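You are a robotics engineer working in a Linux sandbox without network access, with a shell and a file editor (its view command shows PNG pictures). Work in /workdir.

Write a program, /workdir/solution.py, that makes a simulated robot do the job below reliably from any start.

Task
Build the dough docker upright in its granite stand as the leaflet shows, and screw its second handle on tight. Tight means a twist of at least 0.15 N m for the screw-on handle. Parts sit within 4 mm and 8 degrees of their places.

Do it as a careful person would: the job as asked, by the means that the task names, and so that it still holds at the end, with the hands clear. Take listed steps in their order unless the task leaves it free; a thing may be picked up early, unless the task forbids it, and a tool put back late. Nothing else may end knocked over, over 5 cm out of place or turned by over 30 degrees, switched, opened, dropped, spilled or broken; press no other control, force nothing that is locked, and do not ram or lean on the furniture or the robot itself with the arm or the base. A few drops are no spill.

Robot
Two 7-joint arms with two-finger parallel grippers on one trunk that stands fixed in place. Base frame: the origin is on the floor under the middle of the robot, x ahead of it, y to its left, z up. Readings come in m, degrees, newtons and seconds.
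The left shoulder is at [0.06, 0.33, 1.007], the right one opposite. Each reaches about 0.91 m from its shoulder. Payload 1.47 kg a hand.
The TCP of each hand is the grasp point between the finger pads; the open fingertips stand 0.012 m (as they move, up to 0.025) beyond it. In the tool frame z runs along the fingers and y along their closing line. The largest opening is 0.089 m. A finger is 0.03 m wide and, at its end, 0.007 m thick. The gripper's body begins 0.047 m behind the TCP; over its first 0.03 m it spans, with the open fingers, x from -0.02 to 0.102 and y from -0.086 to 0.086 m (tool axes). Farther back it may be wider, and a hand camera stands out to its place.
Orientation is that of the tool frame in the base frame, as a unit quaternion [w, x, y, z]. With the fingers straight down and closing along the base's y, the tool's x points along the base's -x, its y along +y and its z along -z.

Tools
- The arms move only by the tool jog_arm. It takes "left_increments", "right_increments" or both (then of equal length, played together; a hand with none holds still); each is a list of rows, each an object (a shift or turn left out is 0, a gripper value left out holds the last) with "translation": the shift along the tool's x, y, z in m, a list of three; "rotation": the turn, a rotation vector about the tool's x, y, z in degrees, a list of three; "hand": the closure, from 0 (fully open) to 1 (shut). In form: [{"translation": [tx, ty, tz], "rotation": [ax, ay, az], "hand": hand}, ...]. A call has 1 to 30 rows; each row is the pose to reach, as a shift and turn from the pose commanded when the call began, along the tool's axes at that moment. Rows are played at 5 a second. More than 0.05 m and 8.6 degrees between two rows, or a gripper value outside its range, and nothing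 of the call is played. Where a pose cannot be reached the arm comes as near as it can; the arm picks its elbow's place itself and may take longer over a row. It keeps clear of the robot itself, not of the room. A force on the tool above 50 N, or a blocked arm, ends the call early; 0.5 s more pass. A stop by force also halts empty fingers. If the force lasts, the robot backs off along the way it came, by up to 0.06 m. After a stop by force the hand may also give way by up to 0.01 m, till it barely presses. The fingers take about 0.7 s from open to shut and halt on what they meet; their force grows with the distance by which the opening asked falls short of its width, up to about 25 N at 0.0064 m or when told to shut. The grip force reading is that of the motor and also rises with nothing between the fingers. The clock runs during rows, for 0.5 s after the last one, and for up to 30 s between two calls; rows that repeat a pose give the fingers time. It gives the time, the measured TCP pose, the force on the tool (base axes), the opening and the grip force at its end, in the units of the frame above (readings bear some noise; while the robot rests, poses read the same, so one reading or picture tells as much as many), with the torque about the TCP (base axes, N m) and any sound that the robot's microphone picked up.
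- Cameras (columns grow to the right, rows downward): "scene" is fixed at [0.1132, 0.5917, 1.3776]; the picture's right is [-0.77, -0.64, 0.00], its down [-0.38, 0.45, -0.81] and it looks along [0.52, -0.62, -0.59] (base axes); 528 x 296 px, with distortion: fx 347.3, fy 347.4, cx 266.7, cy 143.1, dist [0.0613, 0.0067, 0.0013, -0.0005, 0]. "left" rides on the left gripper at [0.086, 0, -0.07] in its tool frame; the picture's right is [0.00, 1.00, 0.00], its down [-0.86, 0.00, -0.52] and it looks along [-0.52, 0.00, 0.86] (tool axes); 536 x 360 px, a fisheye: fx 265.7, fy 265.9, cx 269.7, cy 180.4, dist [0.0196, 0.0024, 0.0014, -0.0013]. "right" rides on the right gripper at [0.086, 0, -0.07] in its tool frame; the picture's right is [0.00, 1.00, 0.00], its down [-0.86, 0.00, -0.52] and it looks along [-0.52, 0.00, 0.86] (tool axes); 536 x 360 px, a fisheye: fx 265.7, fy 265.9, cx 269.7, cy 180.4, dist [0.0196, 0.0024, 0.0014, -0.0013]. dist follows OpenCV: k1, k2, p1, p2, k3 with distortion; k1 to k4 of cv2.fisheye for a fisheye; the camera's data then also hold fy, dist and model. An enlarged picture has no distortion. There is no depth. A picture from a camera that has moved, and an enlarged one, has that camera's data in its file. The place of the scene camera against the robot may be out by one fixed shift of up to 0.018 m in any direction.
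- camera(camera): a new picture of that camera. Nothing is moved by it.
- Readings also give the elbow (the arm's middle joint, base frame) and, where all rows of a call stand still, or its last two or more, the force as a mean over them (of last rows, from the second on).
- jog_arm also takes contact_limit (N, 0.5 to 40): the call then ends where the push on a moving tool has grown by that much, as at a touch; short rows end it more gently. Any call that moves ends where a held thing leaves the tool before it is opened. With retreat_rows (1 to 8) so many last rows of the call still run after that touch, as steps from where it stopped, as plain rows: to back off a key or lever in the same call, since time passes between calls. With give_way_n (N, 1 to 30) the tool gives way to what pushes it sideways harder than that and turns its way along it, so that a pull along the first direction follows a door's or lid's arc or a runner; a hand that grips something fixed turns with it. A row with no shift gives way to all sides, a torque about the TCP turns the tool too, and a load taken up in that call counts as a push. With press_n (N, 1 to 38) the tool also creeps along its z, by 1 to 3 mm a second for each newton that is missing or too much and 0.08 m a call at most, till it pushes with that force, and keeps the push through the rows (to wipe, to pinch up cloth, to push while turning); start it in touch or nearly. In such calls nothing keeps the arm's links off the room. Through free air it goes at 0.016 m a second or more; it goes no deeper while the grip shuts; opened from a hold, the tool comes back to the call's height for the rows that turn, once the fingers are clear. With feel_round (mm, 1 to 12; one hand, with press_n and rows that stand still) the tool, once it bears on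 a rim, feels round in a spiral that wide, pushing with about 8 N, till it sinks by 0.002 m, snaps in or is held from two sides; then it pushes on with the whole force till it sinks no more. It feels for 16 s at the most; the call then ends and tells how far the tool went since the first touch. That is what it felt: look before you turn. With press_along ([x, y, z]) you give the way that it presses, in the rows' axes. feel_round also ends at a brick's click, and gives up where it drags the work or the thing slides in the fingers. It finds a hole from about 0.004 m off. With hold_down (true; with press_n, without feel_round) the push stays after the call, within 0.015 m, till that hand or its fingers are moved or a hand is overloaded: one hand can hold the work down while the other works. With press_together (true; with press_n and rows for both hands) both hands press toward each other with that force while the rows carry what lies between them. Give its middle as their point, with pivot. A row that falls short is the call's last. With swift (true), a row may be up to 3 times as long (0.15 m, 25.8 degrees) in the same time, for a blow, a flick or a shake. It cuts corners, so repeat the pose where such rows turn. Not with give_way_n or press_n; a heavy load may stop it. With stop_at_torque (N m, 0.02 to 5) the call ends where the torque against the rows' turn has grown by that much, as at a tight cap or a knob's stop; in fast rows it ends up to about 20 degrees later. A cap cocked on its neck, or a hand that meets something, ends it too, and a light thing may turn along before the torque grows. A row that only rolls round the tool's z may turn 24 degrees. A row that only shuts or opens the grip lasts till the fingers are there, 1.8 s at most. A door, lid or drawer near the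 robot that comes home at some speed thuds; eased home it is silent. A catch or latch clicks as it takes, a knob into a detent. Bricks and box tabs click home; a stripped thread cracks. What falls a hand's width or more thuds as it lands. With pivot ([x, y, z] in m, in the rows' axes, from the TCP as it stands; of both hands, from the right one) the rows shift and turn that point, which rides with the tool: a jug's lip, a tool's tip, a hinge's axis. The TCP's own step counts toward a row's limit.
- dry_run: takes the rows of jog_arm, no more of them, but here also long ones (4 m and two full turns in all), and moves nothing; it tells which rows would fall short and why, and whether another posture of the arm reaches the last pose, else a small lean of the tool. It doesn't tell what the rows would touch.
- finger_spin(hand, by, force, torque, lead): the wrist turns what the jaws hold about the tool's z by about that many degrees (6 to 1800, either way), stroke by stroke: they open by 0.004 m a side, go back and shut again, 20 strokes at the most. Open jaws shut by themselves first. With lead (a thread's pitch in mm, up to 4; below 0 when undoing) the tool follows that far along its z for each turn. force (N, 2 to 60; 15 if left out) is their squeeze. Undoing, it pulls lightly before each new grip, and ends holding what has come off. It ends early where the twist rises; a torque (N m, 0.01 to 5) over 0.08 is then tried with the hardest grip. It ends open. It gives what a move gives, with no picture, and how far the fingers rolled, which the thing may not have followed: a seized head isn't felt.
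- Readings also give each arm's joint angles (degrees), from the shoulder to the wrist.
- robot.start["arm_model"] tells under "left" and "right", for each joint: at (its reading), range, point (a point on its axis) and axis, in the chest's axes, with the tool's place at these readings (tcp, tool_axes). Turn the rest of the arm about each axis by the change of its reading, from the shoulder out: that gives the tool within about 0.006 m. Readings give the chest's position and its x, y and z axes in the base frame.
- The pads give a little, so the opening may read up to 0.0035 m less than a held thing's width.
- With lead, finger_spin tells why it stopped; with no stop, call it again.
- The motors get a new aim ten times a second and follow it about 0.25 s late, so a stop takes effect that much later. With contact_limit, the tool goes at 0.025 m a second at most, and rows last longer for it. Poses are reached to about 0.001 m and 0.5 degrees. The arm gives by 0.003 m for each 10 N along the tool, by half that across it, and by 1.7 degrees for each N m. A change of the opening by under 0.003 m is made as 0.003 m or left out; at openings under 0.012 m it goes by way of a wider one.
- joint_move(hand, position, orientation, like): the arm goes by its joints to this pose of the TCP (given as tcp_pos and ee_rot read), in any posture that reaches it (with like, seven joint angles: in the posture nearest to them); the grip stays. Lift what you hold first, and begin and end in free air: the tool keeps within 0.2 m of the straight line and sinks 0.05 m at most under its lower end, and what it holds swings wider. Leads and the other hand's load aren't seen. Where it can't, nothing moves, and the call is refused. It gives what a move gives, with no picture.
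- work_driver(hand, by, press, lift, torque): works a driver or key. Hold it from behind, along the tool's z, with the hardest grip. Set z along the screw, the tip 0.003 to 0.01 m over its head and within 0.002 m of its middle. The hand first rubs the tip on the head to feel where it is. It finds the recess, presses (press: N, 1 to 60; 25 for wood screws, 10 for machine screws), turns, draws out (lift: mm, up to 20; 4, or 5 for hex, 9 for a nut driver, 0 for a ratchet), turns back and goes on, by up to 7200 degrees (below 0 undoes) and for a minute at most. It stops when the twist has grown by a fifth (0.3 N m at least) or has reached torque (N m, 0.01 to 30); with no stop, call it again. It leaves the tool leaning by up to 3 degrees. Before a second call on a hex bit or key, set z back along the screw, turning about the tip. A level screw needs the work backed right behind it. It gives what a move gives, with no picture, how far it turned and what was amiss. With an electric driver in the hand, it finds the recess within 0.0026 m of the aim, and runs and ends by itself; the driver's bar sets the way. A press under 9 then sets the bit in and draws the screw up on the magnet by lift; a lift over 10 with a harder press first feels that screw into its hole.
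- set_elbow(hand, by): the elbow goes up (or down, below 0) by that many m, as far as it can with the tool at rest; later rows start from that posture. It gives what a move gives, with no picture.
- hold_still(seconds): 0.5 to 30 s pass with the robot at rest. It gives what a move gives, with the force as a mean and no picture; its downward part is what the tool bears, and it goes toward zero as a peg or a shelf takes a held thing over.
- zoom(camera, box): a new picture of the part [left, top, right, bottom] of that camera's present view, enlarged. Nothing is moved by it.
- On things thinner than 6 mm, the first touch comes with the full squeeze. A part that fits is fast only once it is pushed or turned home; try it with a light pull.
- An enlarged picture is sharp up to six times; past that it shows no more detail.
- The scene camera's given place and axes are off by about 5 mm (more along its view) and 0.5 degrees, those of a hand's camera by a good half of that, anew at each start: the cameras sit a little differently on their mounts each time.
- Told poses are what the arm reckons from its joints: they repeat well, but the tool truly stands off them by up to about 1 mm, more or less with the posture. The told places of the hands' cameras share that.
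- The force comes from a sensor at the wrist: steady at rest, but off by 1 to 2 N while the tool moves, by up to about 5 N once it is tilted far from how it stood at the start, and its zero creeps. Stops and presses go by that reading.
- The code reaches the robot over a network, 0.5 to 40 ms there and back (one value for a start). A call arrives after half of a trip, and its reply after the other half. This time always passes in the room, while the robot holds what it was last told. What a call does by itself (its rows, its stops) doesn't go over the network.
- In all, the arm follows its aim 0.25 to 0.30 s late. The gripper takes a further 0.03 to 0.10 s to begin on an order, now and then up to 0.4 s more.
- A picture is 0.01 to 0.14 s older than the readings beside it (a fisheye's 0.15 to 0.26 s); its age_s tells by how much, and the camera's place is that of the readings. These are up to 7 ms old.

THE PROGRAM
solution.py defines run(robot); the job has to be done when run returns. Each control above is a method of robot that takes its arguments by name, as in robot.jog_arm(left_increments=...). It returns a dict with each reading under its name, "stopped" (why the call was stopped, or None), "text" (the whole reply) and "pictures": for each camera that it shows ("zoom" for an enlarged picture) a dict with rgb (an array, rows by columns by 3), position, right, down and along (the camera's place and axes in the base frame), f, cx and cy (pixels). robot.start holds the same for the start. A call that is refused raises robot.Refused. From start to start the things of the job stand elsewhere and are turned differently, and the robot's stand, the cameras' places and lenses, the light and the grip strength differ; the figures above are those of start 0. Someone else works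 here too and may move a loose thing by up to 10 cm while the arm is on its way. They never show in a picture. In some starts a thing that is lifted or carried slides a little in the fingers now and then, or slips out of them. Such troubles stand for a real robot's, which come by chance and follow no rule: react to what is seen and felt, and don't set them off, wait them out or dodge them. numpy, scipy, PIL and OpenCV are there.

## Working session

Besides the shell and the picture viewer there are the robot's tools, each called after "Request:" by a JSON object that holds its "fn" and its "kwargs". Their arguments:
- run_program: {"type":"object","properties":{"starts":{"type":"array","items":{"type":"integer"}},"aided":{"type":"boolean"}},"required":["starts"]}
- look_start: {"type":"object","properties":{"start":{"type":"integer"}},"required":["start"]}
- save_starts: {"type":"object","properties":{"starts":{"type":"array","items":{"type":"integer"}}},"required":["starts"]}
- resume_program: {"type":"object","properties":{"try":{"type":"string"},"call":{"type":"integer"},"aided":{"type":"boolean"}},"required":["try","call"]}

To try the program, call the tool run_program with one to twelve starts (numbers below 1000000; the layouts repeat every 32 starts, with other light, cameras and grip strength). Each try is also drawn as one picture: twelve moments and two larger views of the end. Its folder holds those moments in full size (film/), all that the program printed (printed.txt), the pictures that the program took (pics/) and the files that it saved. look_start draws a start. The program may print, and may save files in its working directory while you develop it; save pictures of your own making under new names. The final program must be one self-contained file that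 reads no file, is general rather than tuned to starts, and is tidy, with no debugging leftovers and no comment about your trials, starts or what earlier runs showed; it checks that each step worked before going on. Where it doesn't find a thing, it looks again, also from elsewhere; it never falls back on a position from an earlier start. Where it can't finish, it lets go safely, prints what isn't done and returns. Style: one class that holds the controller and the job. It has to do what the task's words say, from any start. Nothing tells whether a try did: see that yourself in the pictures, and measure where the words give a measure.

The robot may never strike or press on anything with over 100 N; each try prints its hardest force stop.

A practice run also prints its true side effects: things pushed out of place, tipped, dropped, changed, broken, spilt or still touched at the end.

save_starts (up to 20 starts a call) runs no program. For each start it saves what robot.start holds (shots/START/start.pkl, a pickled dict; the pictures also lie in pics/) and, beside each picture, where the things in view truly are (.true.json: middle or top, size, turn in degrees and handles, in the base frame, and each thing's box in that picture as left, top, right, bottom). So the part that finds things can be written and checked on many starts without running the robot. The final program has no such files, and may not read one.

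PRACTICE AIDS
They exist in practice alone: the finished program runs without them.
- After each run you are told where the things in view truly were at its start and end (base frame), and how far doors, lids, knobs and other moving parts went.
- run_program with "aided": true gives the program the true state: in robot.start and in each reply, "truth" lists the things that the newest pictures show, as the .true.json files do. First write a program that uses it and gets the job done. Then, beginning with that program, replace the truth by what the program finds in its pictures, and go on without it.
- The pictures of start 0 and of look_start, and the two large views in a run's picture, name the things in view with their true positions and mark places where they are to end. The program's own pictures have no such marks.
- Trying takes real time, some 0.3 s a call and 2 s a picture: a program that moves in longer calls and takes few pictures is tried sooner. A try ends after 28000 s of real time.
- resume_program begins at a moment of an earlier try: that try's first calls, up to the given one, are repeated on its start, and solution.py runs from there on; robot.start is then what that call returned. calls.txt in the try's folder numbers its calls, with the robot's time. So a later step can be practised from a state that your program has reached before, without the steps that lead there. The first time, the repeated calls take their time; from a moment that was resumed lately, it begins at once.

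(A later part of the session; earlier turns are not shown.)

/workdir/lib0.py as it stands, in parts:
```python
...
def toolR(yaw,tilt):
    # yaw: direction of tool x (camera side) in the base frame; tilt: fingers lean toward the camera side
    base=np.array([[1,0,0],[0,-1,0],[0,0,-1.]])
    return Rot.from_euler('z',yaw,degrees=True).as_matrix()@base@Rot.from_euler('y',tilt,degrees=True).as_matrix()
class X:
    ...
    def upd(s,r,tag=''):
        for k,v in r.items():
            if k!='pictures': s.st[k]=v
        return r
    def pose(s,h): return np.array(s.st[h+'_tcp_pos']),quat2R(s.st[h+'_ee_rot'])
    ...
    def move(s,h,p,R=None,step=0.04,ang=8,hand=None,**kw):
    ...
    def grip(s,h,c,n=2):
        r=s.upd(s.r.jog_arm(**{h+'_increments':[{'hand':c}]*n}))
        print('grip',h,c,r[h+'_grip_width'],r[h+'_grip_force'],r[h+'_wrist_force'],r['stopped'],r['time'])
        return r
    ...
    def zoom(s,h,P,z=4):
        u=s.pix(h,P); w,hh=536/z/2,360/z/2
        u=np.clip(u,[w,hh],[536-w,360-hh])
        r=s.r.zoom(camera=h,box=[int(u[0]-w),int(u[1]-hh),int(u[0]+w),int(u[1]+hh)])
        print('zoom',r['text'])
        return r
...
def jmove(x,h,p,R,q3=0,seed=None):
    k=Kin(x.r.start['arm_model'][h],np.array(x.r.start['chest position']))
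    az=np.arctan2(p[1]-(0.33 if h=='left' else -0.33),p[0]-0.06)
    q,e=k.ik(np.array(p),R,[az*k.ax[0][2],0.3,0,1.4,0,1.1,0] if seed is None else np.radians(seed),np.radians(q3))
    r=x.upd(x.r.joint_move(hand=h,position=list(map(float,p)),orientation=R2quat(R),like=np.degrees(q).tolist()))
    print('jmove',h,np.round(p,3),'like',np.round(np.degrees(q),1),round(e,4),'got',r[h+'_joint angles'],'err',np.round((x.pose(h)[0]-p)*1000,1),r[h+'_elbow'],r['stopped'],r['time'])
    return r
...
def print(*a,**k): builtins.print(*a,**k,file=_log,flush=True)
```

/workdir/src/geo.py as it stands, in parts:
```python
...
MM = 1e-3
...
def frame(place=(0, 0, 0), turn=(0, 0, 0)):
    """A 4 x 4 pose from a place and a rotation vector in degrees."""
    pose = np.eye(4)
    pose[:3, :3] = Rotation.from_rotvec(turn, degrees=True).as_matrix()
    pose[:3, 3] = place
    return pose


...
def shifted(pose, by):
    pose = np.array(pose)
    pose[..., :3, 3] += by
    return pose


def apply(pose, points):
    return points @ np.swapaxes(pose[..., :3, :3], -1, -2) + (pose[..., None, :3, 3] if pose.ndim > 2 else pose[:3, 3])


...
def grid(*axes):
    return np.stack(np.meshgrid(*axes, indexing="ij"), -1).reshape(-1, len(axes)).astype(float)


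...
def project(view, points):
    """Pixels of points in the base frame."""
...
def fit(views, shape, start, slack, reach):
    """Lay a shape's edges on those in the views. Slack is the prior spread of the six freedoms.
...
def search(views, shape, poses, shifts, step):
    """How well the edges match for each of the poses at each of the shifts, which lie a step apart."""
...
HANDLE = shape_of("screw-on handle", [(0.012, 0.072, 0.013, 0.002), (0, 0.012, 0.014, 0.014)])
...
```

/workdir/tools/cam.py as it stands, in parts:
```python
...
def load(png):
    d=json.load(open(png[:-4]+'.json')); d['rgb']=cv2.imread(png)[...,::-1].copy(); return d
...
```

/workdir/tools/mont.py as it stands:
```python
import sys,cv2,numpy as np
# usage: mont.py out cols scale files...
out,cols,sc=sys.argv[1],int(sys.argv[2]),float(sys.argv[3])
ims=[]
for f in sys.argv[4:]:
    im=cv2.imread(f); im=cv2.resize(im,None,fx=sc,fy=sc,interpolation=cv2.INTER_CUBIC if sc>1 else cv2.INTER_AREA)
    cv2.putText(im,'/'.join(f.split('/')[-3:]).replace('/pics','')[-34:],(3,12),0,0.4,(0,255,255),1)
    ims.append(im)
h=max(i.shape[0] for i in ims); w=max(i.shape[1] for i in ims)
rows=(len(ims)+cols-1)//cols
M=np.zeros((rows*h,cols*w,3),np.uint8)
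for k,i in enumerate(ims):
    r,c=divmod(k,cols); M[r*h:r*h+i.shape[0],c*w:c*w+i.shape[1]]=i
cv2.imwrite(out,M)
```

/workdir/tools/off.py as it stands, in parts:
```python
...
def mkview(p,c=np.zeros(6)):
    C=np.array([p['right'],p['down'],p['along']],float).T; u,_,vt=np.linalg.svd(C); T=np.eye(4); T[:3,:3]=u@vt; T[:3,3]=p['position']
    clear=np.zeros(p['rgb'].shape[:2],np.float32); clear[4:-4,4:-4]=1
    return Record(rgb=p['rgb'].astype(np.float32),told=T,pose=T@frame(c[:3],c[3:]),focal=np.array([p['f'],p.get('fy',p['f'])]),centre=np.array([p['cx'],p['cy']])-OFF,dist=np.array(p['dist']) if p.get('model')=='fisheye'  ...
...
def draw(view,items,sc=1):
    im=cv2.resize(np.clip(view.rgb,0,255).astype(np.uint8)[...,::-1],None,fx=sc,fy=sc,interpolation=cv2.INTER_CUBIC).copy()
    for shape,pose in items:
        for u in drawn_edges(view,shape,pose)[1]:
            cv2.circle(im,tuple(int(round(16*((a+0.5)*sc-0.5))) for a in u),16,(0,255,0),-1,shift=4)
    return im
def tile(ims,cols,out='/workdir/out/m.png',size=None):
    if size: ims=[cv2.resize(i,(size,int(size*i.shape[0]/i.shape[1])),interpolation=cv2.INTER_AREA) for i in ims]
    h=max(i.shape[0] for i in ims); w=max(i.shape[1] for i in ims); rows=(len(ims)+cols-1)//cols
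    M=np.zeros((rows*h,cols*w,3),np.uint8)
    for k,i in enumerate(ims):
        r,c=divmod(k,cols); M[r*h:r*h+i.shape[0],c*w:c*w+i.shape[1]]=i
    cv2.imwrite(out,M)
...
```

View /workdir/out/m.png

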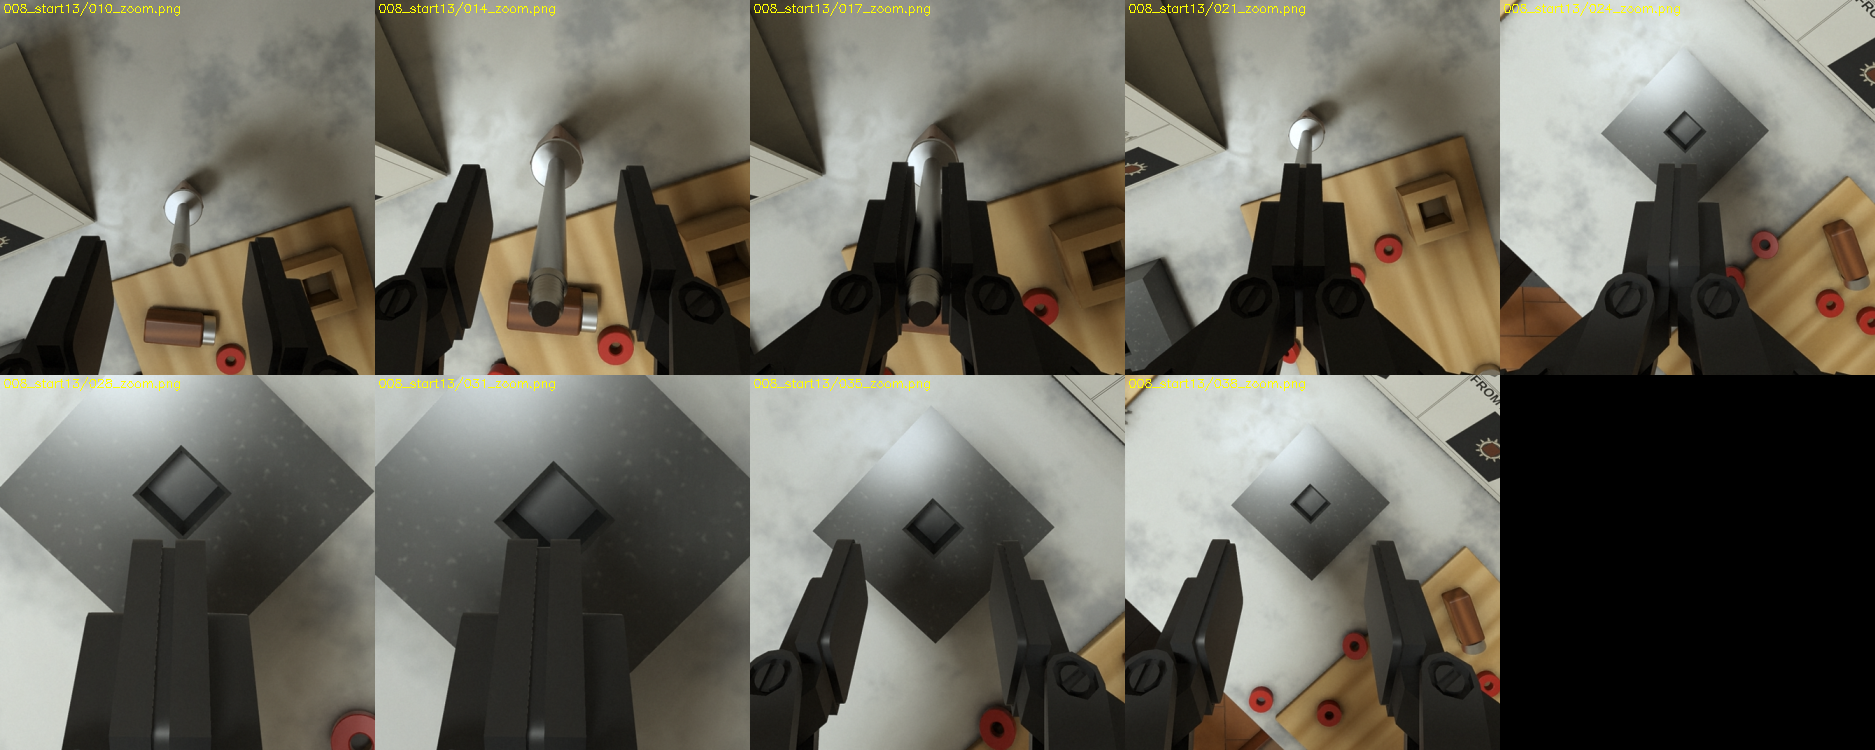

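```bash
cd /workdir && cat runs/008_start13/calls.txt | cut -c1-200 | head -30 && cat > exp1.py <<'EOF'
def run(robot):
    x=X(robot); meta=[]
    def z(h,tag,P=None,zf=None,box=None):
        x.upd(robot.hold_still(seconds=0.5))
        r=x.zoom(h,P,zf) if box is None else robot.zoom(camera=h,box=box)
        meta.append(dict(h=h,tag=tag,pic=r['pictures']['zoom'],pose=x.pose(h),w=x.st[h+'_grip_width'],q=x.st[h+'_joint angles']))
        pickle.dump(meta,open('meta.pkl','wb'))
    for h,sg in (('right',-1),('left',1)):
        p,R=x.pose(h); x.move(h,[p[0],p[1],1.1],R)
        jmove(x,h,[0.5,0.3*sg,1.1],toolR(0,20))
    h='right'
    for k in range(4):
        t=[t for t in robot.camera(camera='right')['truth']+robot.start['truth'] if t['name']=='docker axle'][0]; print(t)
        A=np.array([*t['centre'][:2],0.925]); R=toolR(-18,25)
        x.grip(h,0.5)
        jmove(x,h,A+[0,0,0.09],R)
        x.move(h,A,R,step=0.02)
        r=x.grip(h,1.0,3)
        r=x.move(h,A+[0,0,0.1],R,step=0.02); z(h,'lift',box=[150,100,390,340])
        print(x.st[h+'_wrist_force'],x.st[h+'_torque'],x.st[h+'_grip_width'])
        if not r['stopped']: break
    S=np.array([0.641,-0.038,0.925+0.042]); R=toolR(-18+(93-t['yaw'])%90,25)
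    jmove(x,h,S+[0,0,0.06],R); z(h,'over',box=[150,100,390,340])
    x.move(h,S+[0,0,0.008],R,step=0.02); z(h,'over2',box=[200,150,340,290])
    r=x.move(h,S+[0,0,-0.045],R,step=0.004,contact_limit=8); print(r['text'])
    z(h,'in',box=[200,150,340,290])
    x.grip(h,0.5); z(h,'rel',box=[150,100,390,340])
    x.move(h,S+[0,0,0.08],R); z(h,'up',box=[150,100,390,340])
    print(robot.camera(camera='scene')['truth'])
EOF
cat lib0.py exp1.py > solution.py
```

```text
1 1.2 s jog_arm
2 5.0 s joint_move
3 5.8 s jog_arm
4 9.4 s joint_move
5 10.9 s jog_arm
6 13.0 s joint_move
7 14.0 s hold_still
8 14.0 s zoom
9 15.6 s jog_arm
10 16.6 s hold_still
11 16.6 s zoom
12 18.2 s jog_arm
13 19.2 s hold_still
14 19.2 s zoom
15 20.8 s jog_arm
16 21.8 s hold_still
17 21.8 s zoom
18 23.7 s joint_move
19 24.7 s hold_still
20 24.7 s zoom
21 25.9 s jog_arm
22 26.9 s hold_still
23 26.9 s zoom
24 30.3 s jog_arm
25 31.3 s hold_still
26 31.4 s zoom
27 32.7 s jog_arm
28 33.8 s hold_still
29 33.8 s zoom
30 35.3 s jog_arm
```

Request:
{"fn": "run_program", "kwargs": {"starts": [13], "aided": true}}

```text
start 13: the program ran to its end; ended at 33 s after 28 calls; force stops 0; side effects: none; picture: runs/009_start13/film.png
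truly, at the start (base frame, m): granite stand middle [0.641, -0.038, 0.761], turned 93.0 degrees; docker axle middle [0.799, -0.307, 0.845], turned 119.0 degrees; spiked wheel middle [0.424, 0.19, 0.751], turned -90.0 degrees; red spacer middle [0.643, -0.35, 0.752], turned 75.0 degrees; spiked wheel middle [0.428, 0.333, 0.752], turned 1.0 degrees; red spacer middle [0.422, -0.179, 0.744], turned 127.0 degrees; spiked wheel middle [0.439, 0.416, 0.752], turned 1.0 degrees; red spacer middle [0.558, -0.204, 0.751], turned -168.0 degrees; spiked wheel middle [0.544, 0.2, 0.752], turned -52.0 degrees; red spacer middle [0.615, -0.198, 0.75], turned 66.0 degrees; spiked wheel middle [0.561, 0.358, 0.752], turned 179.0 degrees; red spacer middle [0.476, -0.246, 0.752], turned 18.0 degrees; spiked wheel middle [0.622, 0.443, 0.752], turned 83.0 degrees; red spacer middle [0.622, -0.301, 0.752], turned 177.0 degrees; spiked wheel middle [0.715, 0.372, 0.752], turned 34.0 degrees; steel collar middle [0.453, -0.418, 0.752], turned -98.0 degrees
truly, at the end (base frame, m): granite stand middle [0.641, -0.038, 0.761], turned 93.0 degrees; docker axle middle [0.641, -0.038, 0.853], turned -177.0 degrees; spiked wheel middle [0.424, 0.19, 0.751], turned -90.0 degrees; red spacer middle [0.643, -0.35, 0.752], turned 75.0 degrees; spiked wheel middle [0.428, 0.333, 0.752], turned 1.0 degrees; red spacer middle [0.422, -0.179, 0.744], turned 127.0 degrees; spiked wheel middle [0.439, 0.416, 0.752], turned 1.0 degrees; red spacer middle [0.558, -0.204, 0.751], turned -168.0 degrees; spiked wheel middle [0.544, 0.2, 0.752], turned -52.0 degrees; red spacer middle [0.615, -0.198, 0.75], turned 66.0 degrees; spiked wheel middle [0.561, 0.358, 0.752], turned 179.0 degrees; red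 spacer middle [0.476, -0.246, 0.752], turned 18.0 degrees; spiked wheel middle [0.622, 0.443, 0.752], turned 83.0 degrees; red spacer middle [0.622, -0.301, 0.752], turned 177.0 degrees; spiked wheel middle [0.715, 0.372, 0.752], turned 34.0 degrees; steel collar middle [0.453, -0.418, 0.752], turned -98.0 degrees
```

```bash
cd /workdir && cat runs/009_start13/log.txt | cut -c1-330 | grep -v '^zoom' | grep -v '^left_' ; python3 tools/mont.py out/m.png 4 0.7 runs/009_start13/pics/*zoom*.png
```

```text
move right [ 0.5762 -0.2908  1.1   ] err [-0.2 -0.5  0.6] ang 0.11 q [122.0, -36.7, -88.1, 82.5, -36.9, 97.1, -150.8] F [-0.2, -0.7, 0.4] el [0.1971, -0.449, 1.2429] t 1.2
jmove right [ 0.5 -0.3  1.1] like [  4.6 -22.9   0.  124.2  -1.8  58.7   5.3] 0.0 got [4.5, -22.8, 0.1, 124.1, -1.9, 59.0, 5.3] err [-0.2 -0.5  0.1] [-0.0049, -0.3351, 1.2969] None 5.0
move left [0.3774 0.1036 1.1   ] err [ 0.4 -0.1  0.4] ang 0.0 q [57.8, -17.7, -18.4, 112.1, -5.5, 84.9, -139.2] F [0.3, -0.2, -0.2] el [0.0519, 0.3742, 1.3012] t 5.8
jmove left [0.5 0.3 1.1] like [  4.6 -22.9   0.  124.2  -1.8  58.7   5.3] 0.0 got [6.1, -22.9, -1.3, 124.2, -2.5, 58.8, 5.8] err [0.4 0.6 0.4] [-0.0051, 0.338, 1.297] None 9.3
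{'name': 'docker axle', 'centre': [0.799, -0.307, 0.845], 'size': [0.032, 0.032, 0.211], 'yaw': 119.0, 'tilt': 0, 'foot_top_z': [0.74, 0.95]}
grip right 0.5 0.0445 0.1 [-0.1, 0.0, 0.0] None 10.9
jmove right [ 0.799 -0.307  1.015] like [  4.2  37.8  -0.   64.4 -11.2  55.   26.8] 0.0 got [5.1, 37.8, -1.4, 64.4, -10.4, 55.0, 26.3] err [-0.3  0.1 -0.7] [0.2799, -0.312, 1.206] None 12.9
move right [ 0.799 -0.307  0.925] err [0.3 0.7 0.1] ang 0.16 q [5.5, 40.4, -2.4, 74.8, -11.6, 42.1, 29.0] F [0.0, 0.0, -0.1] el [0.289, -0.31, 1.1958] t 14.4
grip right 1.0 0.01 25.1 [0.0, 0.0, 0.7] None 16.0
move right [ 0.799 -0.307  1.025] err [-0.8  0.1 -0.6] ang 0.24 q [5.1, 37.8, -1.5, 62.9, -9.6, 56.5, 25.8] F [0.0, -0.1, -1.2] el [0.2799, -0.312, 1.2058] t 17.7
[-0.2, -0.1, -1.4] [0.01, -0.02, 0.01] 0.01
jmove right [ 0.641 -0.038  1.027] like [ 24.3  16.9   0.   94.   12.5  46.4 -28.5] 0.0 got [23.7, 17.0, 0.8, 93.9, 12.1, 46.5, -28.3] err [-0.3  0.2 -0.5] [0.184, -0.275, 1.272] None 20.6
move right [ 0.641 -0.038  0.975] err [ 0.2  0.2 -0.5] ang 0.1 q [23.3, 19.2, 1.6, 99.4, 13.3, 38.8, -30.0] F [0.0, -0.2, -1.4] el [0.1929, -0.2711, 1.266] t 22.8
STOP stopped in row 14 (right hand): the force on the tool changed by as much as was asked; the commanded pose now lies on the row's line, as far along as the tool got
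move right [ 0.641 -0.038  0.922] err [ 0.7  0.8 11.9] ang 0.34 q [22.7, 21.7, 2.6, 102.9, 14.6, 32.4, -31.8] F [0.1, 0.1, -0.4] el [0.2039, -0.2671, 1.26] t 27.3
time: 27.3
right_tcp_pos: [0.6417, -0.0372, 0.9339]
right_ee_rot: [-0.084, 0.898, 0.381, 0.202]
right_wrist_force: [0.1, 0.1, -0.4]
right_torque: [0.05, -0.07, 0.0]
right_grip_width: 0.01
right_grip_force: 24.4
right_joint angles: [22.7, 21.7, 2.6, 102.9, 14.6, 32.4, -31.8]
right_elbow: [0.2039, -0.2671, 1.26]
right joints allow a turn about the tool's z of: [230.0, -190.0]
chest position: [0.0001, -0.0001, 1.007]
chest axes: [[1.0, 0.0, 0.0], [0.0, 1.0, 0.0], [0.0, 0.0, 1.0]]
stopped in row 14 (right hand): the force on the tool changed by as much as was asked; the commanded pose now lies on the row's line, as far along as the tool got
grip right 0.5 0.0439 0.1 [-0.1, -0.1, 0.1] None 29.4
move right [ 0.641 -0.038  1.047] err [-0.9 -1.4 -0.5] ang 0.2 q [22.6, 16.1, 1.8, 92.0, 11.3, 49.0, -27.4] F [0.0, -0.3, -0.1] el [0.1809, -0.2779, 1.2739] t 31.7
[{'name': 'granite stand', 'centre': [0.641, -0.038, 0.761], 'size': [0.12, 0.12, 0.042], 'yaw': 93.0, 'tilt': 0, 'foot_top_z': [0.74, 0.782]}, {'name': 'docker axle', 'centre': [0.641, -0.038, 0.853], 'size': [0.032, 0.032, 0.211], 'yaw': -177.0, 'tilt': 0, 'foot_top_z': [0.748, 0.958]}, {'name': 'spiked wheel', 'centre': [0.42
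```

View /workdir/out/m.png

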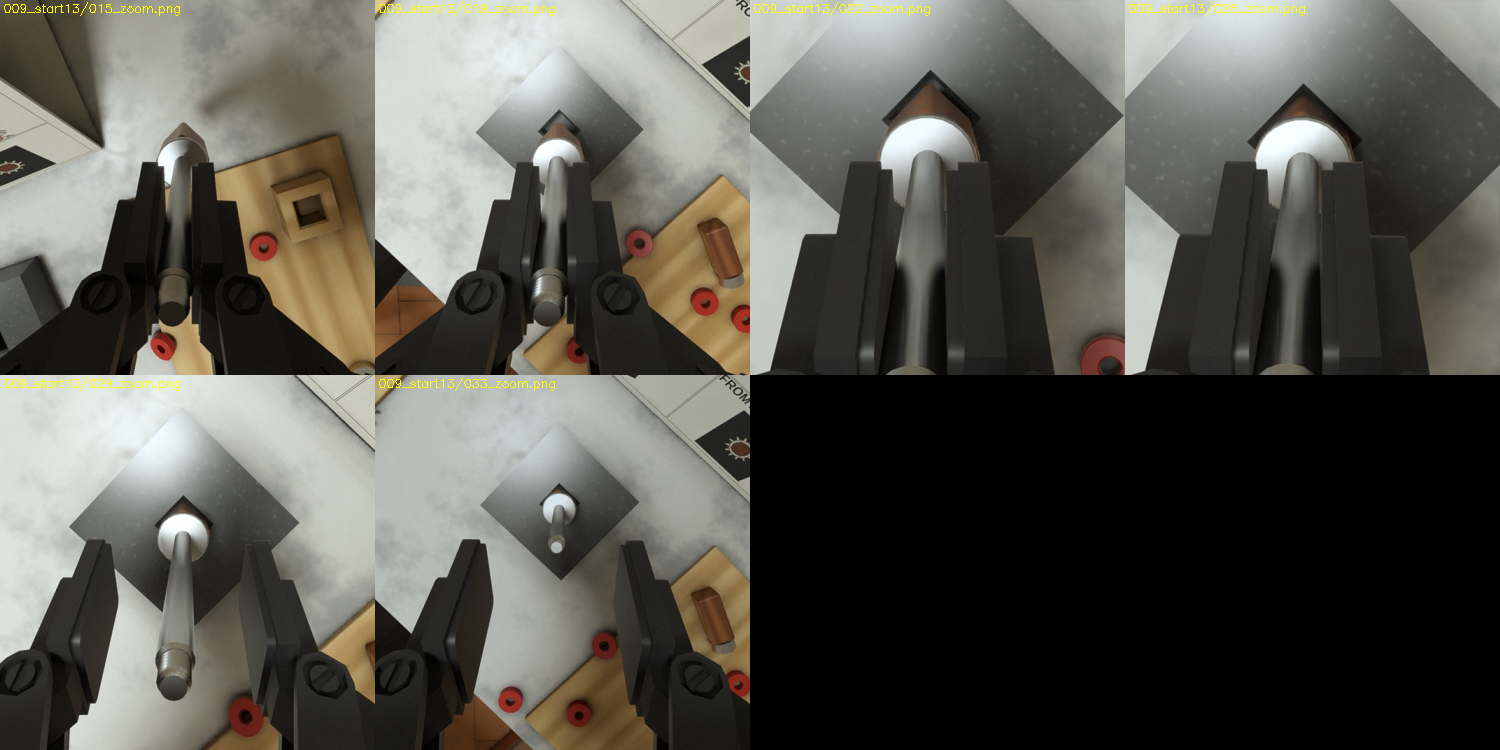

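```bash
cd /workdir && cat > exphead.py <<'EOF'
def tipz(w):
    y=0.035465-(0.0888-w)/2; return 0.012+np.sqrt(0.055**2-y*y)-0.042039
class Y(X):
    meta=[]
    def z(x,h,tag,P=None,zf=None,box=None):
        x.upd(x.r.hold_still(seconds=0.5))
        r=x.zoom(h,P,zf) if box is None else x.r.zoom(camera=h,box=box)
        x.meta.append(dict(h=h,tag=tag,pic=r['pictures']['zoom'],pose=x.pose(h),w=x.st[h+'_grip_width'],q=x.st[h+'_joint angles']))
        pickle.dump(x.meta,open('meta.pkl','wb'))
        return r
MODEL=pickle.load(open('/workdir/shots/13/start.pkl','rb')) if False else None
EOF
cat > exp2.py <<'EOF'
def run(robot):
    x=Y(robot); z=x.z
    print(list(robot.start))
    def ring(h,P,w,yaw,t,gyaw,err=(0,0)):
        R=toolR(yaw,t); a=0.015 if t<5 else np.clip(0.0022/np.tan(np.radians(t)),0.007,0.015)
        off=np.array([-0.015,0,tipz(w)]); fwd=np.array([np.cos(np.radians(yaw)),np.sin(np.radians(yaw)),0])
        G=np.array(P)+[0,0,0.0015]-a*fwd-R@off; rel=R.T@(np.array(P)-G)
        x.grip(h,1-(w+0.016)/0.0888)
        jmove(x,h,G+[0,0,0.06],R); z(h,'pre',box=[190,140,350,300])
        x.move(h,G,R,step=0.02); z(h,'at',box=[190,180,350,340])
        x.grip(h,1.0,3); z(h,'held',box=[190,180,350,340])
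        x.move(h,G+[0,0,0.25],R); z(h,'lift',box=[190,180,350,340])
        R=toolR(gyaw,t); S=np.array([0.641+err[0],-0.038+err[1],0.9585])-R@rel
        jmove(x,h,S+[0,0,0.04],R); z(h,'over',box=[190,180,350,340])
        x.move(h,S+[0,0,0.004],R,step=0.02); z(h,'over2',box=[190,180,350,340])
        r=x.move(h,S+[0,0,-0.04],R,step=0.004,contact_limit=4); print(x.st[h+'_torque']); z(h,'on',box=[190,180,350,340])
        x.grip(h,1-(w+0.016)/0.0888);  z(h,'rel',box=[190,140,350,300]); print(x.st['text'][-200:])
        x.move(h,S+[0,0,0.05],R)
        jmove(x,h,[0.5,0.3 if h=='left' else -0.3,1.1],toolR(0,20))
    jmove(x,'right',[0.5,-0.3,1.1],toolR(0,20))
    ring('left',[0.561,0.358,0.748],0.052,14,15,-32)
    ring('right',[0.476,-0.246,0.748],0.030,0,10,27)
    ring('left',[0.622,0.443,0.748],0.052,8,15,-32,(0.0015,0))
    ring('right',[0.622,-0.301,0.748],0.030,0,10,27,(0,0.002))
    print([t for t in robot.camera(camera='scene')['truth'] if abs(t['centre'][1]+0.038)<0.05])
EOF
cat lib0.py exphead.py exp2.py > solution.py
```

```text
(no output)
```

Request:
{"fn": "resume_program", "kwargs": {"try": "runs/009_start13", "call": 27, "aided": true}}

```text
start 13: the program ran to its end; ended at 140 s after 110 calls; force stops 0; side effects: none; picture: runs/010_start13/film.png
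truly, at the start (base frame, m): granite stand middle [0.641, -0.038, 0.761], turned 93.0 degrees; docker axle middle [0.799, -0.307, 0.845], turned 119.0 degrees; spiked wheel middle [0.424, 0.19, 0.751], turned -90.0 degrees; red spacer middle [0.643, -0.35, 0.752], turned 75.0 degrees; spiked wheel middle [0.428, 0.333, 0.752], turned 1.0 degrees; red spacer middle [0.422, -0.179, 0.744], turned 127.0 degrees; spiked wheel middle [0.439, 0.416, 0.752], turned 1.0 degrees; red spacer middle [0.558, -0.204, 0.751], turned -168.0 degrees; spiked wheel middle [0.544, 0.2, 0.752], turned -52.0 degrees; red spacer middle [0.615, -0.198, 0.75], turned 66.0 degrees; spiked wheel middle [0.561, 0.358, 0.752], turned 179.0 degrees; red spacer middle [0.476, -0.246, 0.752], turned 18.0 degrees; spiked wheel middle [0.622, 0.443, 0.752], turned 83.0 degrees; red spacer middle [0.622, -0.301, 0.752], turned 177.0 degrees; spiked wheel middle [0.715, 0.372, 0.752], turned 34.0 degrees; steel collar middle [0.453, -0.418, 0.752], turned -98.0 degrees
truly, at the end (base frame, m): granite stand middle [0.641, -0.038, 0.761], turned 93.0 degrees; docker axle middle [0.641, -0.038, 0.853], turned -177.0 degrees; spiked wheel middle [0.424, 0.19, 0.751], turned -90.0 degrees; red spacer middle [0.643, -0.35, 0.752], turned 75.0 degrees; spiked wheel middle [0.423, 0.333, 0.751], turned 0.0 degrees; red spacer middle [0.422, -0.179, 0.744], turned 127.0 degrees; spiked wheel middle [0.439, 0.416, 0.752], turned 1.0 degrees; red spacer middle [0.558, -0.204, 0.751], turned -168.0 degrees; spiked wheel middle [0.544, 0.2, 0.752], turned -52.0 degrees; red spacer middle [0.615, -0.198, 0.75], turned 66.0 degrees; spiked wheel middle [0.629, 0.357, 0.752], turned 179.0 degrees; red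 spacer middle [0.641, -0.039, 0.827], turned 45.0 degrees; spiked wheel middle [0.641, -0.039, 0.836], turned 40.0 degrees; red spacer middle [0.64, -0.039, 0.845], turned -151.0 degrees; spiked wheel middle [0.715, 0.372, 0.752], turned 34.0 degrees; steel collar middle [0.453, -0.418, 0.752], turned -98.0 degrees
```

```bash
cd /workdir && cat runs/010_start13/log.txt | cut -c1-260 | grep -v '^zoom' | grep -v '^left_' | grep -E '^(move|grip|STOP|jmove|\[)' | sed 's/ q \[[^]]*\]//; s/ el \[[^]]*\]//' ; python3 tools/mont.py out/m.png 8 0.45 runs/010_start13/pics/*zoom*.png
```

```text
['stopped', 'text', 'time', 'left_tcp_pos', 'left_ee_rot', 'left_wrist_force', 'left_torque', 'left_grip_width', 'left_grip_force', 'left_joint angles', 'left_elbow', 'right_tcp_pos', 'right_ee_rot', 'right_wrist_force', 'right_torque', 'right_grip_width', 'ri
jmove right [ 0.5 -0.3  1.1] like [  4.6 -22.9   0.  124.2  -1.8  58.7   5.3] 0.0 got [4.9, -22.9, -0.4, 124.2, -1.7, 58.8, 5.1] err [-0.2 -0.7  0.3] [-0.006, -0.3362, 1.2972] None 34.2
grip left 0.23423423423423417 0.068 0.0 [0.0, -0.2, -0.3] None 35.4
jmove left [0.562 0.358 0.835] like [ -2.9  10.   -0.  134.   -7.8  21.4  18. ] 0.0 got [1.0, 10.1, -3.8, 134.1, -6.5, 21.2, 17.3] err [-0.1 -0.7 -0.4] [0.163, 0.3319, 1.286] None 36.9
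move left [0.5615 0.3581 0.7749] err [-0.1  0.6  0.1] ang 0.14 F [0.2, -0.2, -0.1] t 39.3
grip left 1.0 0.0 17.9 [0.1, -0.2, -0.2] None 42.1
move left [0.5615 0.3581 1.0249] err [0.6 0.5 0.6] ang 0.53 F [-0.1, -0.3, -0.2] t 45.2
jmove left [ 0.641 -0.038  1.025] like [32.4 32.1 -0.  68.  -0.1 65.   0.4] 0.0 got [32.8, 32.2, -0.4, 67.7, 0.0, 65.1, 0.2] err [-0.2 -1.   0.4] [0.2289, 0.2219, 1.2269] None 48.2
move left [ 0.6414 -0.0383  0.9894] err [ 0.3 -0.1 -0.1] ang 0.23 F [-0.1, -0.1, 0.0] t 50.2
STOP stopped in row 4 (left hand): the force on the tool changed by as much as was asked; the commanded pose now lies on the row's line, as far along as the tool got
move left [ 0.6414 -0.0383  0.9454] err [ 0.5 -0.7 38.6] ang 0.06 F [-0.1, -0.2, 0.7] t 52.6
[0.05, -0.01, 0.01]
grip left 0.23423423423423417 0.068 0.0 [0.0, -0.2, -0.3] None 55.2
move left [ 0.6414 -0.0383  1.0354] err [-0.2  0.2 -0.5] ang 0.19 F [0.0, -0.2, -0.9] t 57.3
jmove left [0.5 0.3 1.1] like [  4.6 -22.9   0.  124.2  -1.8  58.7   5.3] 0.0 got [4.8, -22.8, 0.0, 124.1, -1.8, 58.8, 5.4] err [ 0.4 -0.9  0.4] [-0.0051, 0.3351, 1.2971] None 60.0
grip right 0.48198198198198205 0.0472 0.0 [-0.1, -0.2, -0.2] None 61.5
jmove right [ 0.474 -0.246  0.836] like [ 11.9  -1.6   0.  146.2  -4.7  25.6  16. ] 0.0 got [6.7, -1.5, 5.2, 146.1, -4.1, 25.8, 15.6] err [0.3 0.  0. ] [0.1041, -0.32, 1.3009] None 62.9
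move right [ 0.474  -0.246   0.7764] err [-0.1  0.3  0.3] ang 0.39 F [0.0, -0.1, 0.0] t 65.1
grip right 1.0 0.0296 24.7 [-0.1, -0.1, 0.0] None 67.7
move right [ 0.474  -0.246   1.0264] err [ 0.5 -0.1  0.2] ang 0.35 F [-0.1, -0.1, -0.2] t 70.9
jmove right [ 0.639 -0.039  1.027] like [26.7 26.9 -0.  73.8  0.1 69.3 -0.3] 0.0 got [26.3, 26.9, 0.6, 74.0, -0.3, 69.0, 0.0] err [ 0.1  0.2 -0.7] [0.2209, -0.25, 1.2448] None 73.8
move right [ 0.6392 -0.0389  0.9909] err [0.2 0.2 0.2] ang 0.16 F [-0.2, -0.1, 0.2] t 75.8
move right [ 0.6392 -0.0389  0.9469] err [-0.5 -0.  -0.6] ang 0.09 F [-0.1, -0.1, -0.1] t 79.7
[0.02, -0.02, 0.0]
grip right 0.48198198198198205 0.0456 0.0 [-0.1, -0.2, 0.0] None 81.9
move right [ 0.6392 -0.0389  1.0369] err [-0.6  0.2  0.5] ang 0.09 F [-0.3, -0.2, 0.0] t 84.2
jmove right [ 0.5 -0.3  1.1] like [  4.6 -22.9   0.  124.2  -1.8  58.7   5.3] 0.0 got [4.7, -23.1, -0.1, 124.4, -1.8, 58.6, 5.1] err [-0.4 -0.1  0.4] [-0.006, -0.336, 1.297] None 86.2
grip left 0.23423423423423417 0.068 0.0 [0.2, -0.4, -0.1] None 87.9
jmove left [0.623 0.443 0.835] like [-11.5  20.9   0.  118.2   2.1  25.9  -5.3] 0.0 got [-10.6, 21.0, -0.9, 117.9, 2.9, 26.4, -5.8] err [-0.4  0.2 -0.1] [0.211, 0.3588, 1.2621] None 89.6
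move left [0.6225 0.4431 0.7749] err [ 1.  -0.4 -0.2] ang 0.23 F [0.0, -0.2, -0.3] t 92.0
grip left 1.0 0.0543 24.2 [0.1, -0.1, -0.3] None 94.4
move left [0.6225 0.4431 1.0249] err [-0.8  0.7  0.1] ang 0.03 F [0.1, -0.2, -0.4] t 97.6
jmove left [ 0.643 -0.038  1.025] like [32.3 32.4 -0.  67.4 -0.1 65.2  0.3] 0.0 got [32.3, 32.4, -0.3, 67.5, 0.2, 65.2, 0.1] err [ 0.8  1.9 -0.4] [0.2301, 0.2233, 1.2261] None 101.1
move left [ 0.6429 -0.0383  0.9894] err [-0.3 -1.1  0.3] ang 0.06 F [0.1, -0.1, -0.2] t 103.9
move left [ 0.6429 -0.0383  0.9454] err [-0.3 -1.  -0.3] ang 0.06 F [0.4, -0.1, -0.2] t 108.0
[0.01, 0.05, 0.0]
grip left 0.23423423423423417 0.0684 0.1 [0.2, -0.1, -0.2] None 110.2
move left [ 0.6429 -0.0383  1.0354] err [ 0.4  0.5 -0.2] ang 0.06 F [0.0, -0.2, 0.0] t 112.6
jmove left [0.5 0.3 1.1] like [  4.6 -22.9   0.  124.2  -1.8  58.7   5.3] 0.0 got [4.2, -22.8, 0.2, 124.2, -1.5, 58.7, 4.8] err [ 0.1  0.6 -0.5] [-0.0051, 0.3349, 1.2968] None 114.6
grip right 0.48198198198198205 0.0456 0.1 [0.0, -0.1, -0.1] None 115.6
jmove right [ 0.62  -0.301  0.836] like [  3.1  20.6  -0.  116.2  -1.   33.2   3.9] 0.0 got [3.5, 20.6, -0.5, 116.2, -0.3, 33.2, 3.3] err [-0.3  0.2 -0.7] [0.2121, -0.321, 1.2631] None 117.4
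move right [ 0.62   -0.301   0.7764] err [ 0.9 -0.4  0.2] ang 0.27 F [0.0, 0.0, 0.1] t 119.6
grip right 1.0 0.0296 25.0 [0.0, -0.2, -0.1] None 122.0
move right [ 0.62   -0.301   1.0264] err [-0.3  0.3 -0.1] ang 0.27 F [0.1, -0.1, 0.0] t 125.2
jmove right [ 0.639 -0.037  1.027] like [26.8 27.2 -0.  73.5  0.  69.4 -0.2] 0.0 got [26.8, 27.3, 0.0, 73.3, 0.1, 69.4, 0.1] err [ 0.5  0.7 -0.3] [0.222, -0.2481, 1.2431] None 127.6
move right [ 0.6392 -0.0369  0.9909] err [-0.1 -0.4 -0.3] ang 0.33 F [-0.1, -0.3, 0.1] t 129.7
move right [ 0.6392 -0.0369  0.9469] err [ 0.4  0.6 -0.2] ang 0.47 F [-0.2, -0.3, -0.1] t 133.5
[0.02, -0.02, 0.0]
grip right 0.48198198198198205 0.0464 0.0 [-0.1, -0.2, -0.1] None 135.8
move right [ 0.6392 -0.0369  1.0369] err [-0.9  0.2 -1.3] ang 0.29 F [-0.4, -0.3, -0.5] t 138.0
jmove right [ 0.5 -0.3  1.1] like [  4.6 -22.9   0.  124.2  -1.8  58.7   5.3] 0.0 got [5.0, -23.0, -0.3, 124.3, -2.0, 58.6, 5.2] err [-0.3 -0.3  0.5] [-0.006, -0.3361, 1.2971] None 139.8
[{'name': 'granite stand', 'centre': [0.641, -0.038, 0.761], 'size': [0.12, 0.12, 0.042], 'yaw': 93.0, 'tilt': 0, 'foot_top_z': [0.74, 0.782]}, {'name': 'docker axle', 'centre': [0.641, -0.038, 0.853], 'size': [0.032, 0.032, 0.211], 'yaw': -177.0, 'tilt': 0, '
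```

View /workdir/out/m.png

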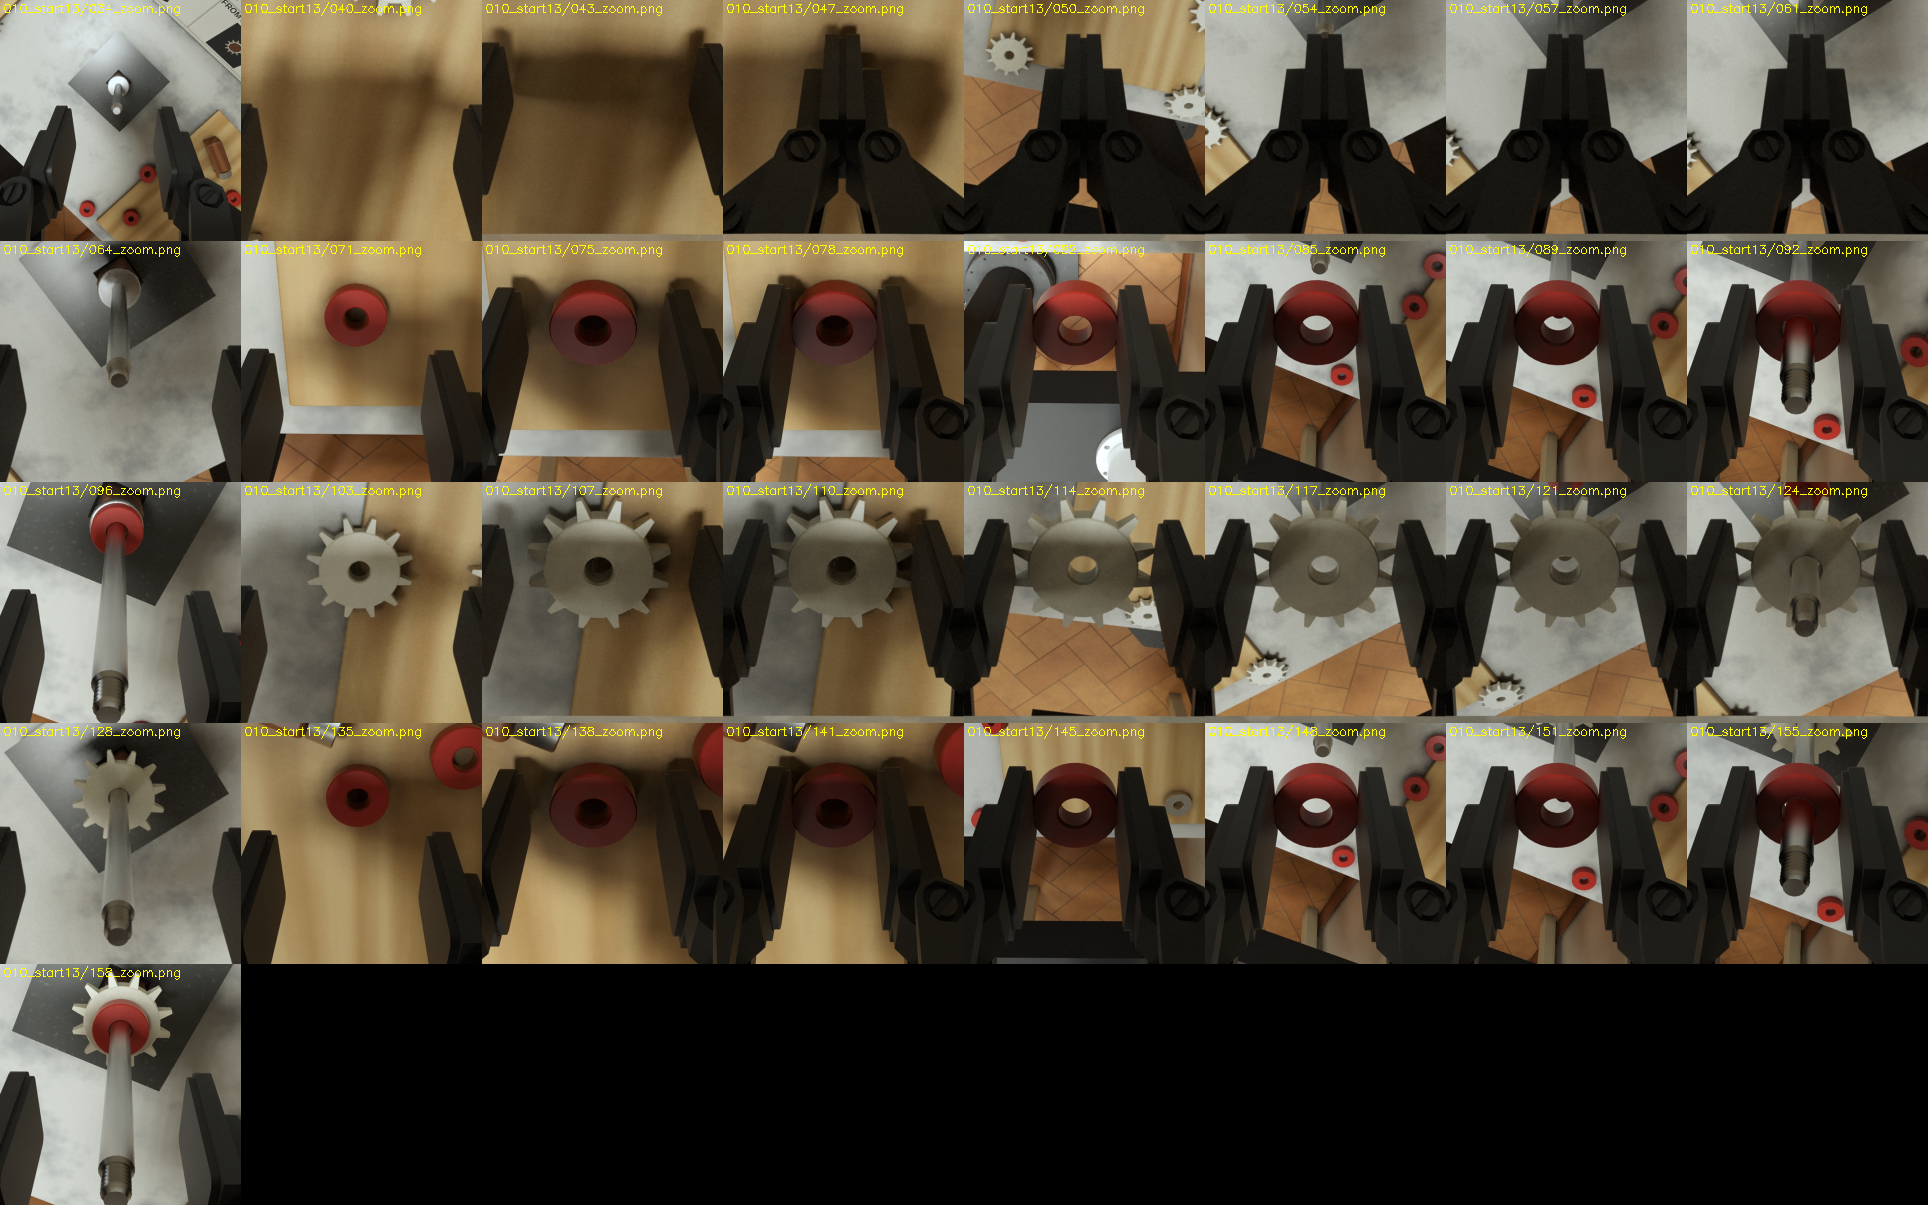

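```bash
cd /workdir
cat > /tmp/h.py <<'EOF'
import os; os.environ['OMP_NUM_THREADS']='1'
import sys; sys.path[:0]=['/workdir/tools']
from off import *
m=pickle.load(open('runs/007_start13/meta.pkl','rb')); cal=pickle.load(open('runs/007_start13/cal.pkl','rb'))
vs=[mkview(e['pic'],cal['right']) for e in m if e['tag']=='handle']
poses=[frame([0.675,-0.25,0.7615],(0,0,y))@frame(turn=(0,90,0))@frame([0,0,-0.042]) for y in range(0,360,6)]
a=np.arange(-30,31,2)*MM; sf=grid(a,a,[0]); mk=search(vs,HANDLE,poses,sf,0.002); i,j=np.unravel_index(mk.argmax(),mk.shape)
T,s=fit(vs,HANDLE,shifted(poses[i],sf[j]),[.004,.004,.002,2,2,4],0.003); print(T.round(4),s,apply(T,HANDLE.middle))
ims=[draw(v,[(HANDLE,T)]) for v in vs]
# hand pictures with a grid in the other tool's frame
for e,axes in zip([e for e in m if e['tag']=='hand'],((0,2),(1,2))):
    v=mkview(e['pic']); p,R=e['other']; im=cv2.resize(v.rgb.astype(np.uint8)[...,::-1],None,fx=2,fy=2,interpolation=cv2.INTER_CUBIC)
    im=np.clip(255*(im/255.)**0.6,0,255).astype(np.uint8)
    for a in np.arange(-0.14,0.15,0.02):
        for z in np.arange(-0.26,0.03,0.02):
            q=np.zeros(3); q[axes[0]]=a; q[2]=z; u=project(v,p+R@q)*2
            cv2.circle(im,(int(u[0]),int(u[1])),2,(0,0,255) if abs(a)<1e-6 or abs(z)<1e-6 else (0,255,0),-1)
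    cv2.imwrite(f'out/hand{axes[0]}.png',im); print(v.pose[:3,3],R.T@(v.pose[:3,3]-p))
tile(ims,3)
a=cv2.imread('out/hand0.png'); b=cv2.imread('out/hand1.png'); cv2.imwrite('out/m2.png',np.hstack([a,b]))
EOF
python3 /tmp/h.py
```

```text
[[-5.370e-02 -9.231e-01  3.809e-01  6.610e-01]
 [ 5.000e-04  3.814e-01  9.244e-01 -2.946e-01]
 [-9.986e-01  4.980e-02 -2.000e-02  7.609e-01]
 [ 0.000e+00  0.000e+00  0.000e+00  1.000e+00]] 0.5298247983910414 [ 0.67696449 -0.25574954  0.76002171]
[0.5011 0.2353 1.204 ] [ 0.00186647 -0.33650306 -0.10283046]
[0.5011 0.2353 1.204 ] [ 0.33445378  0.00077941 -0.10477437]
```

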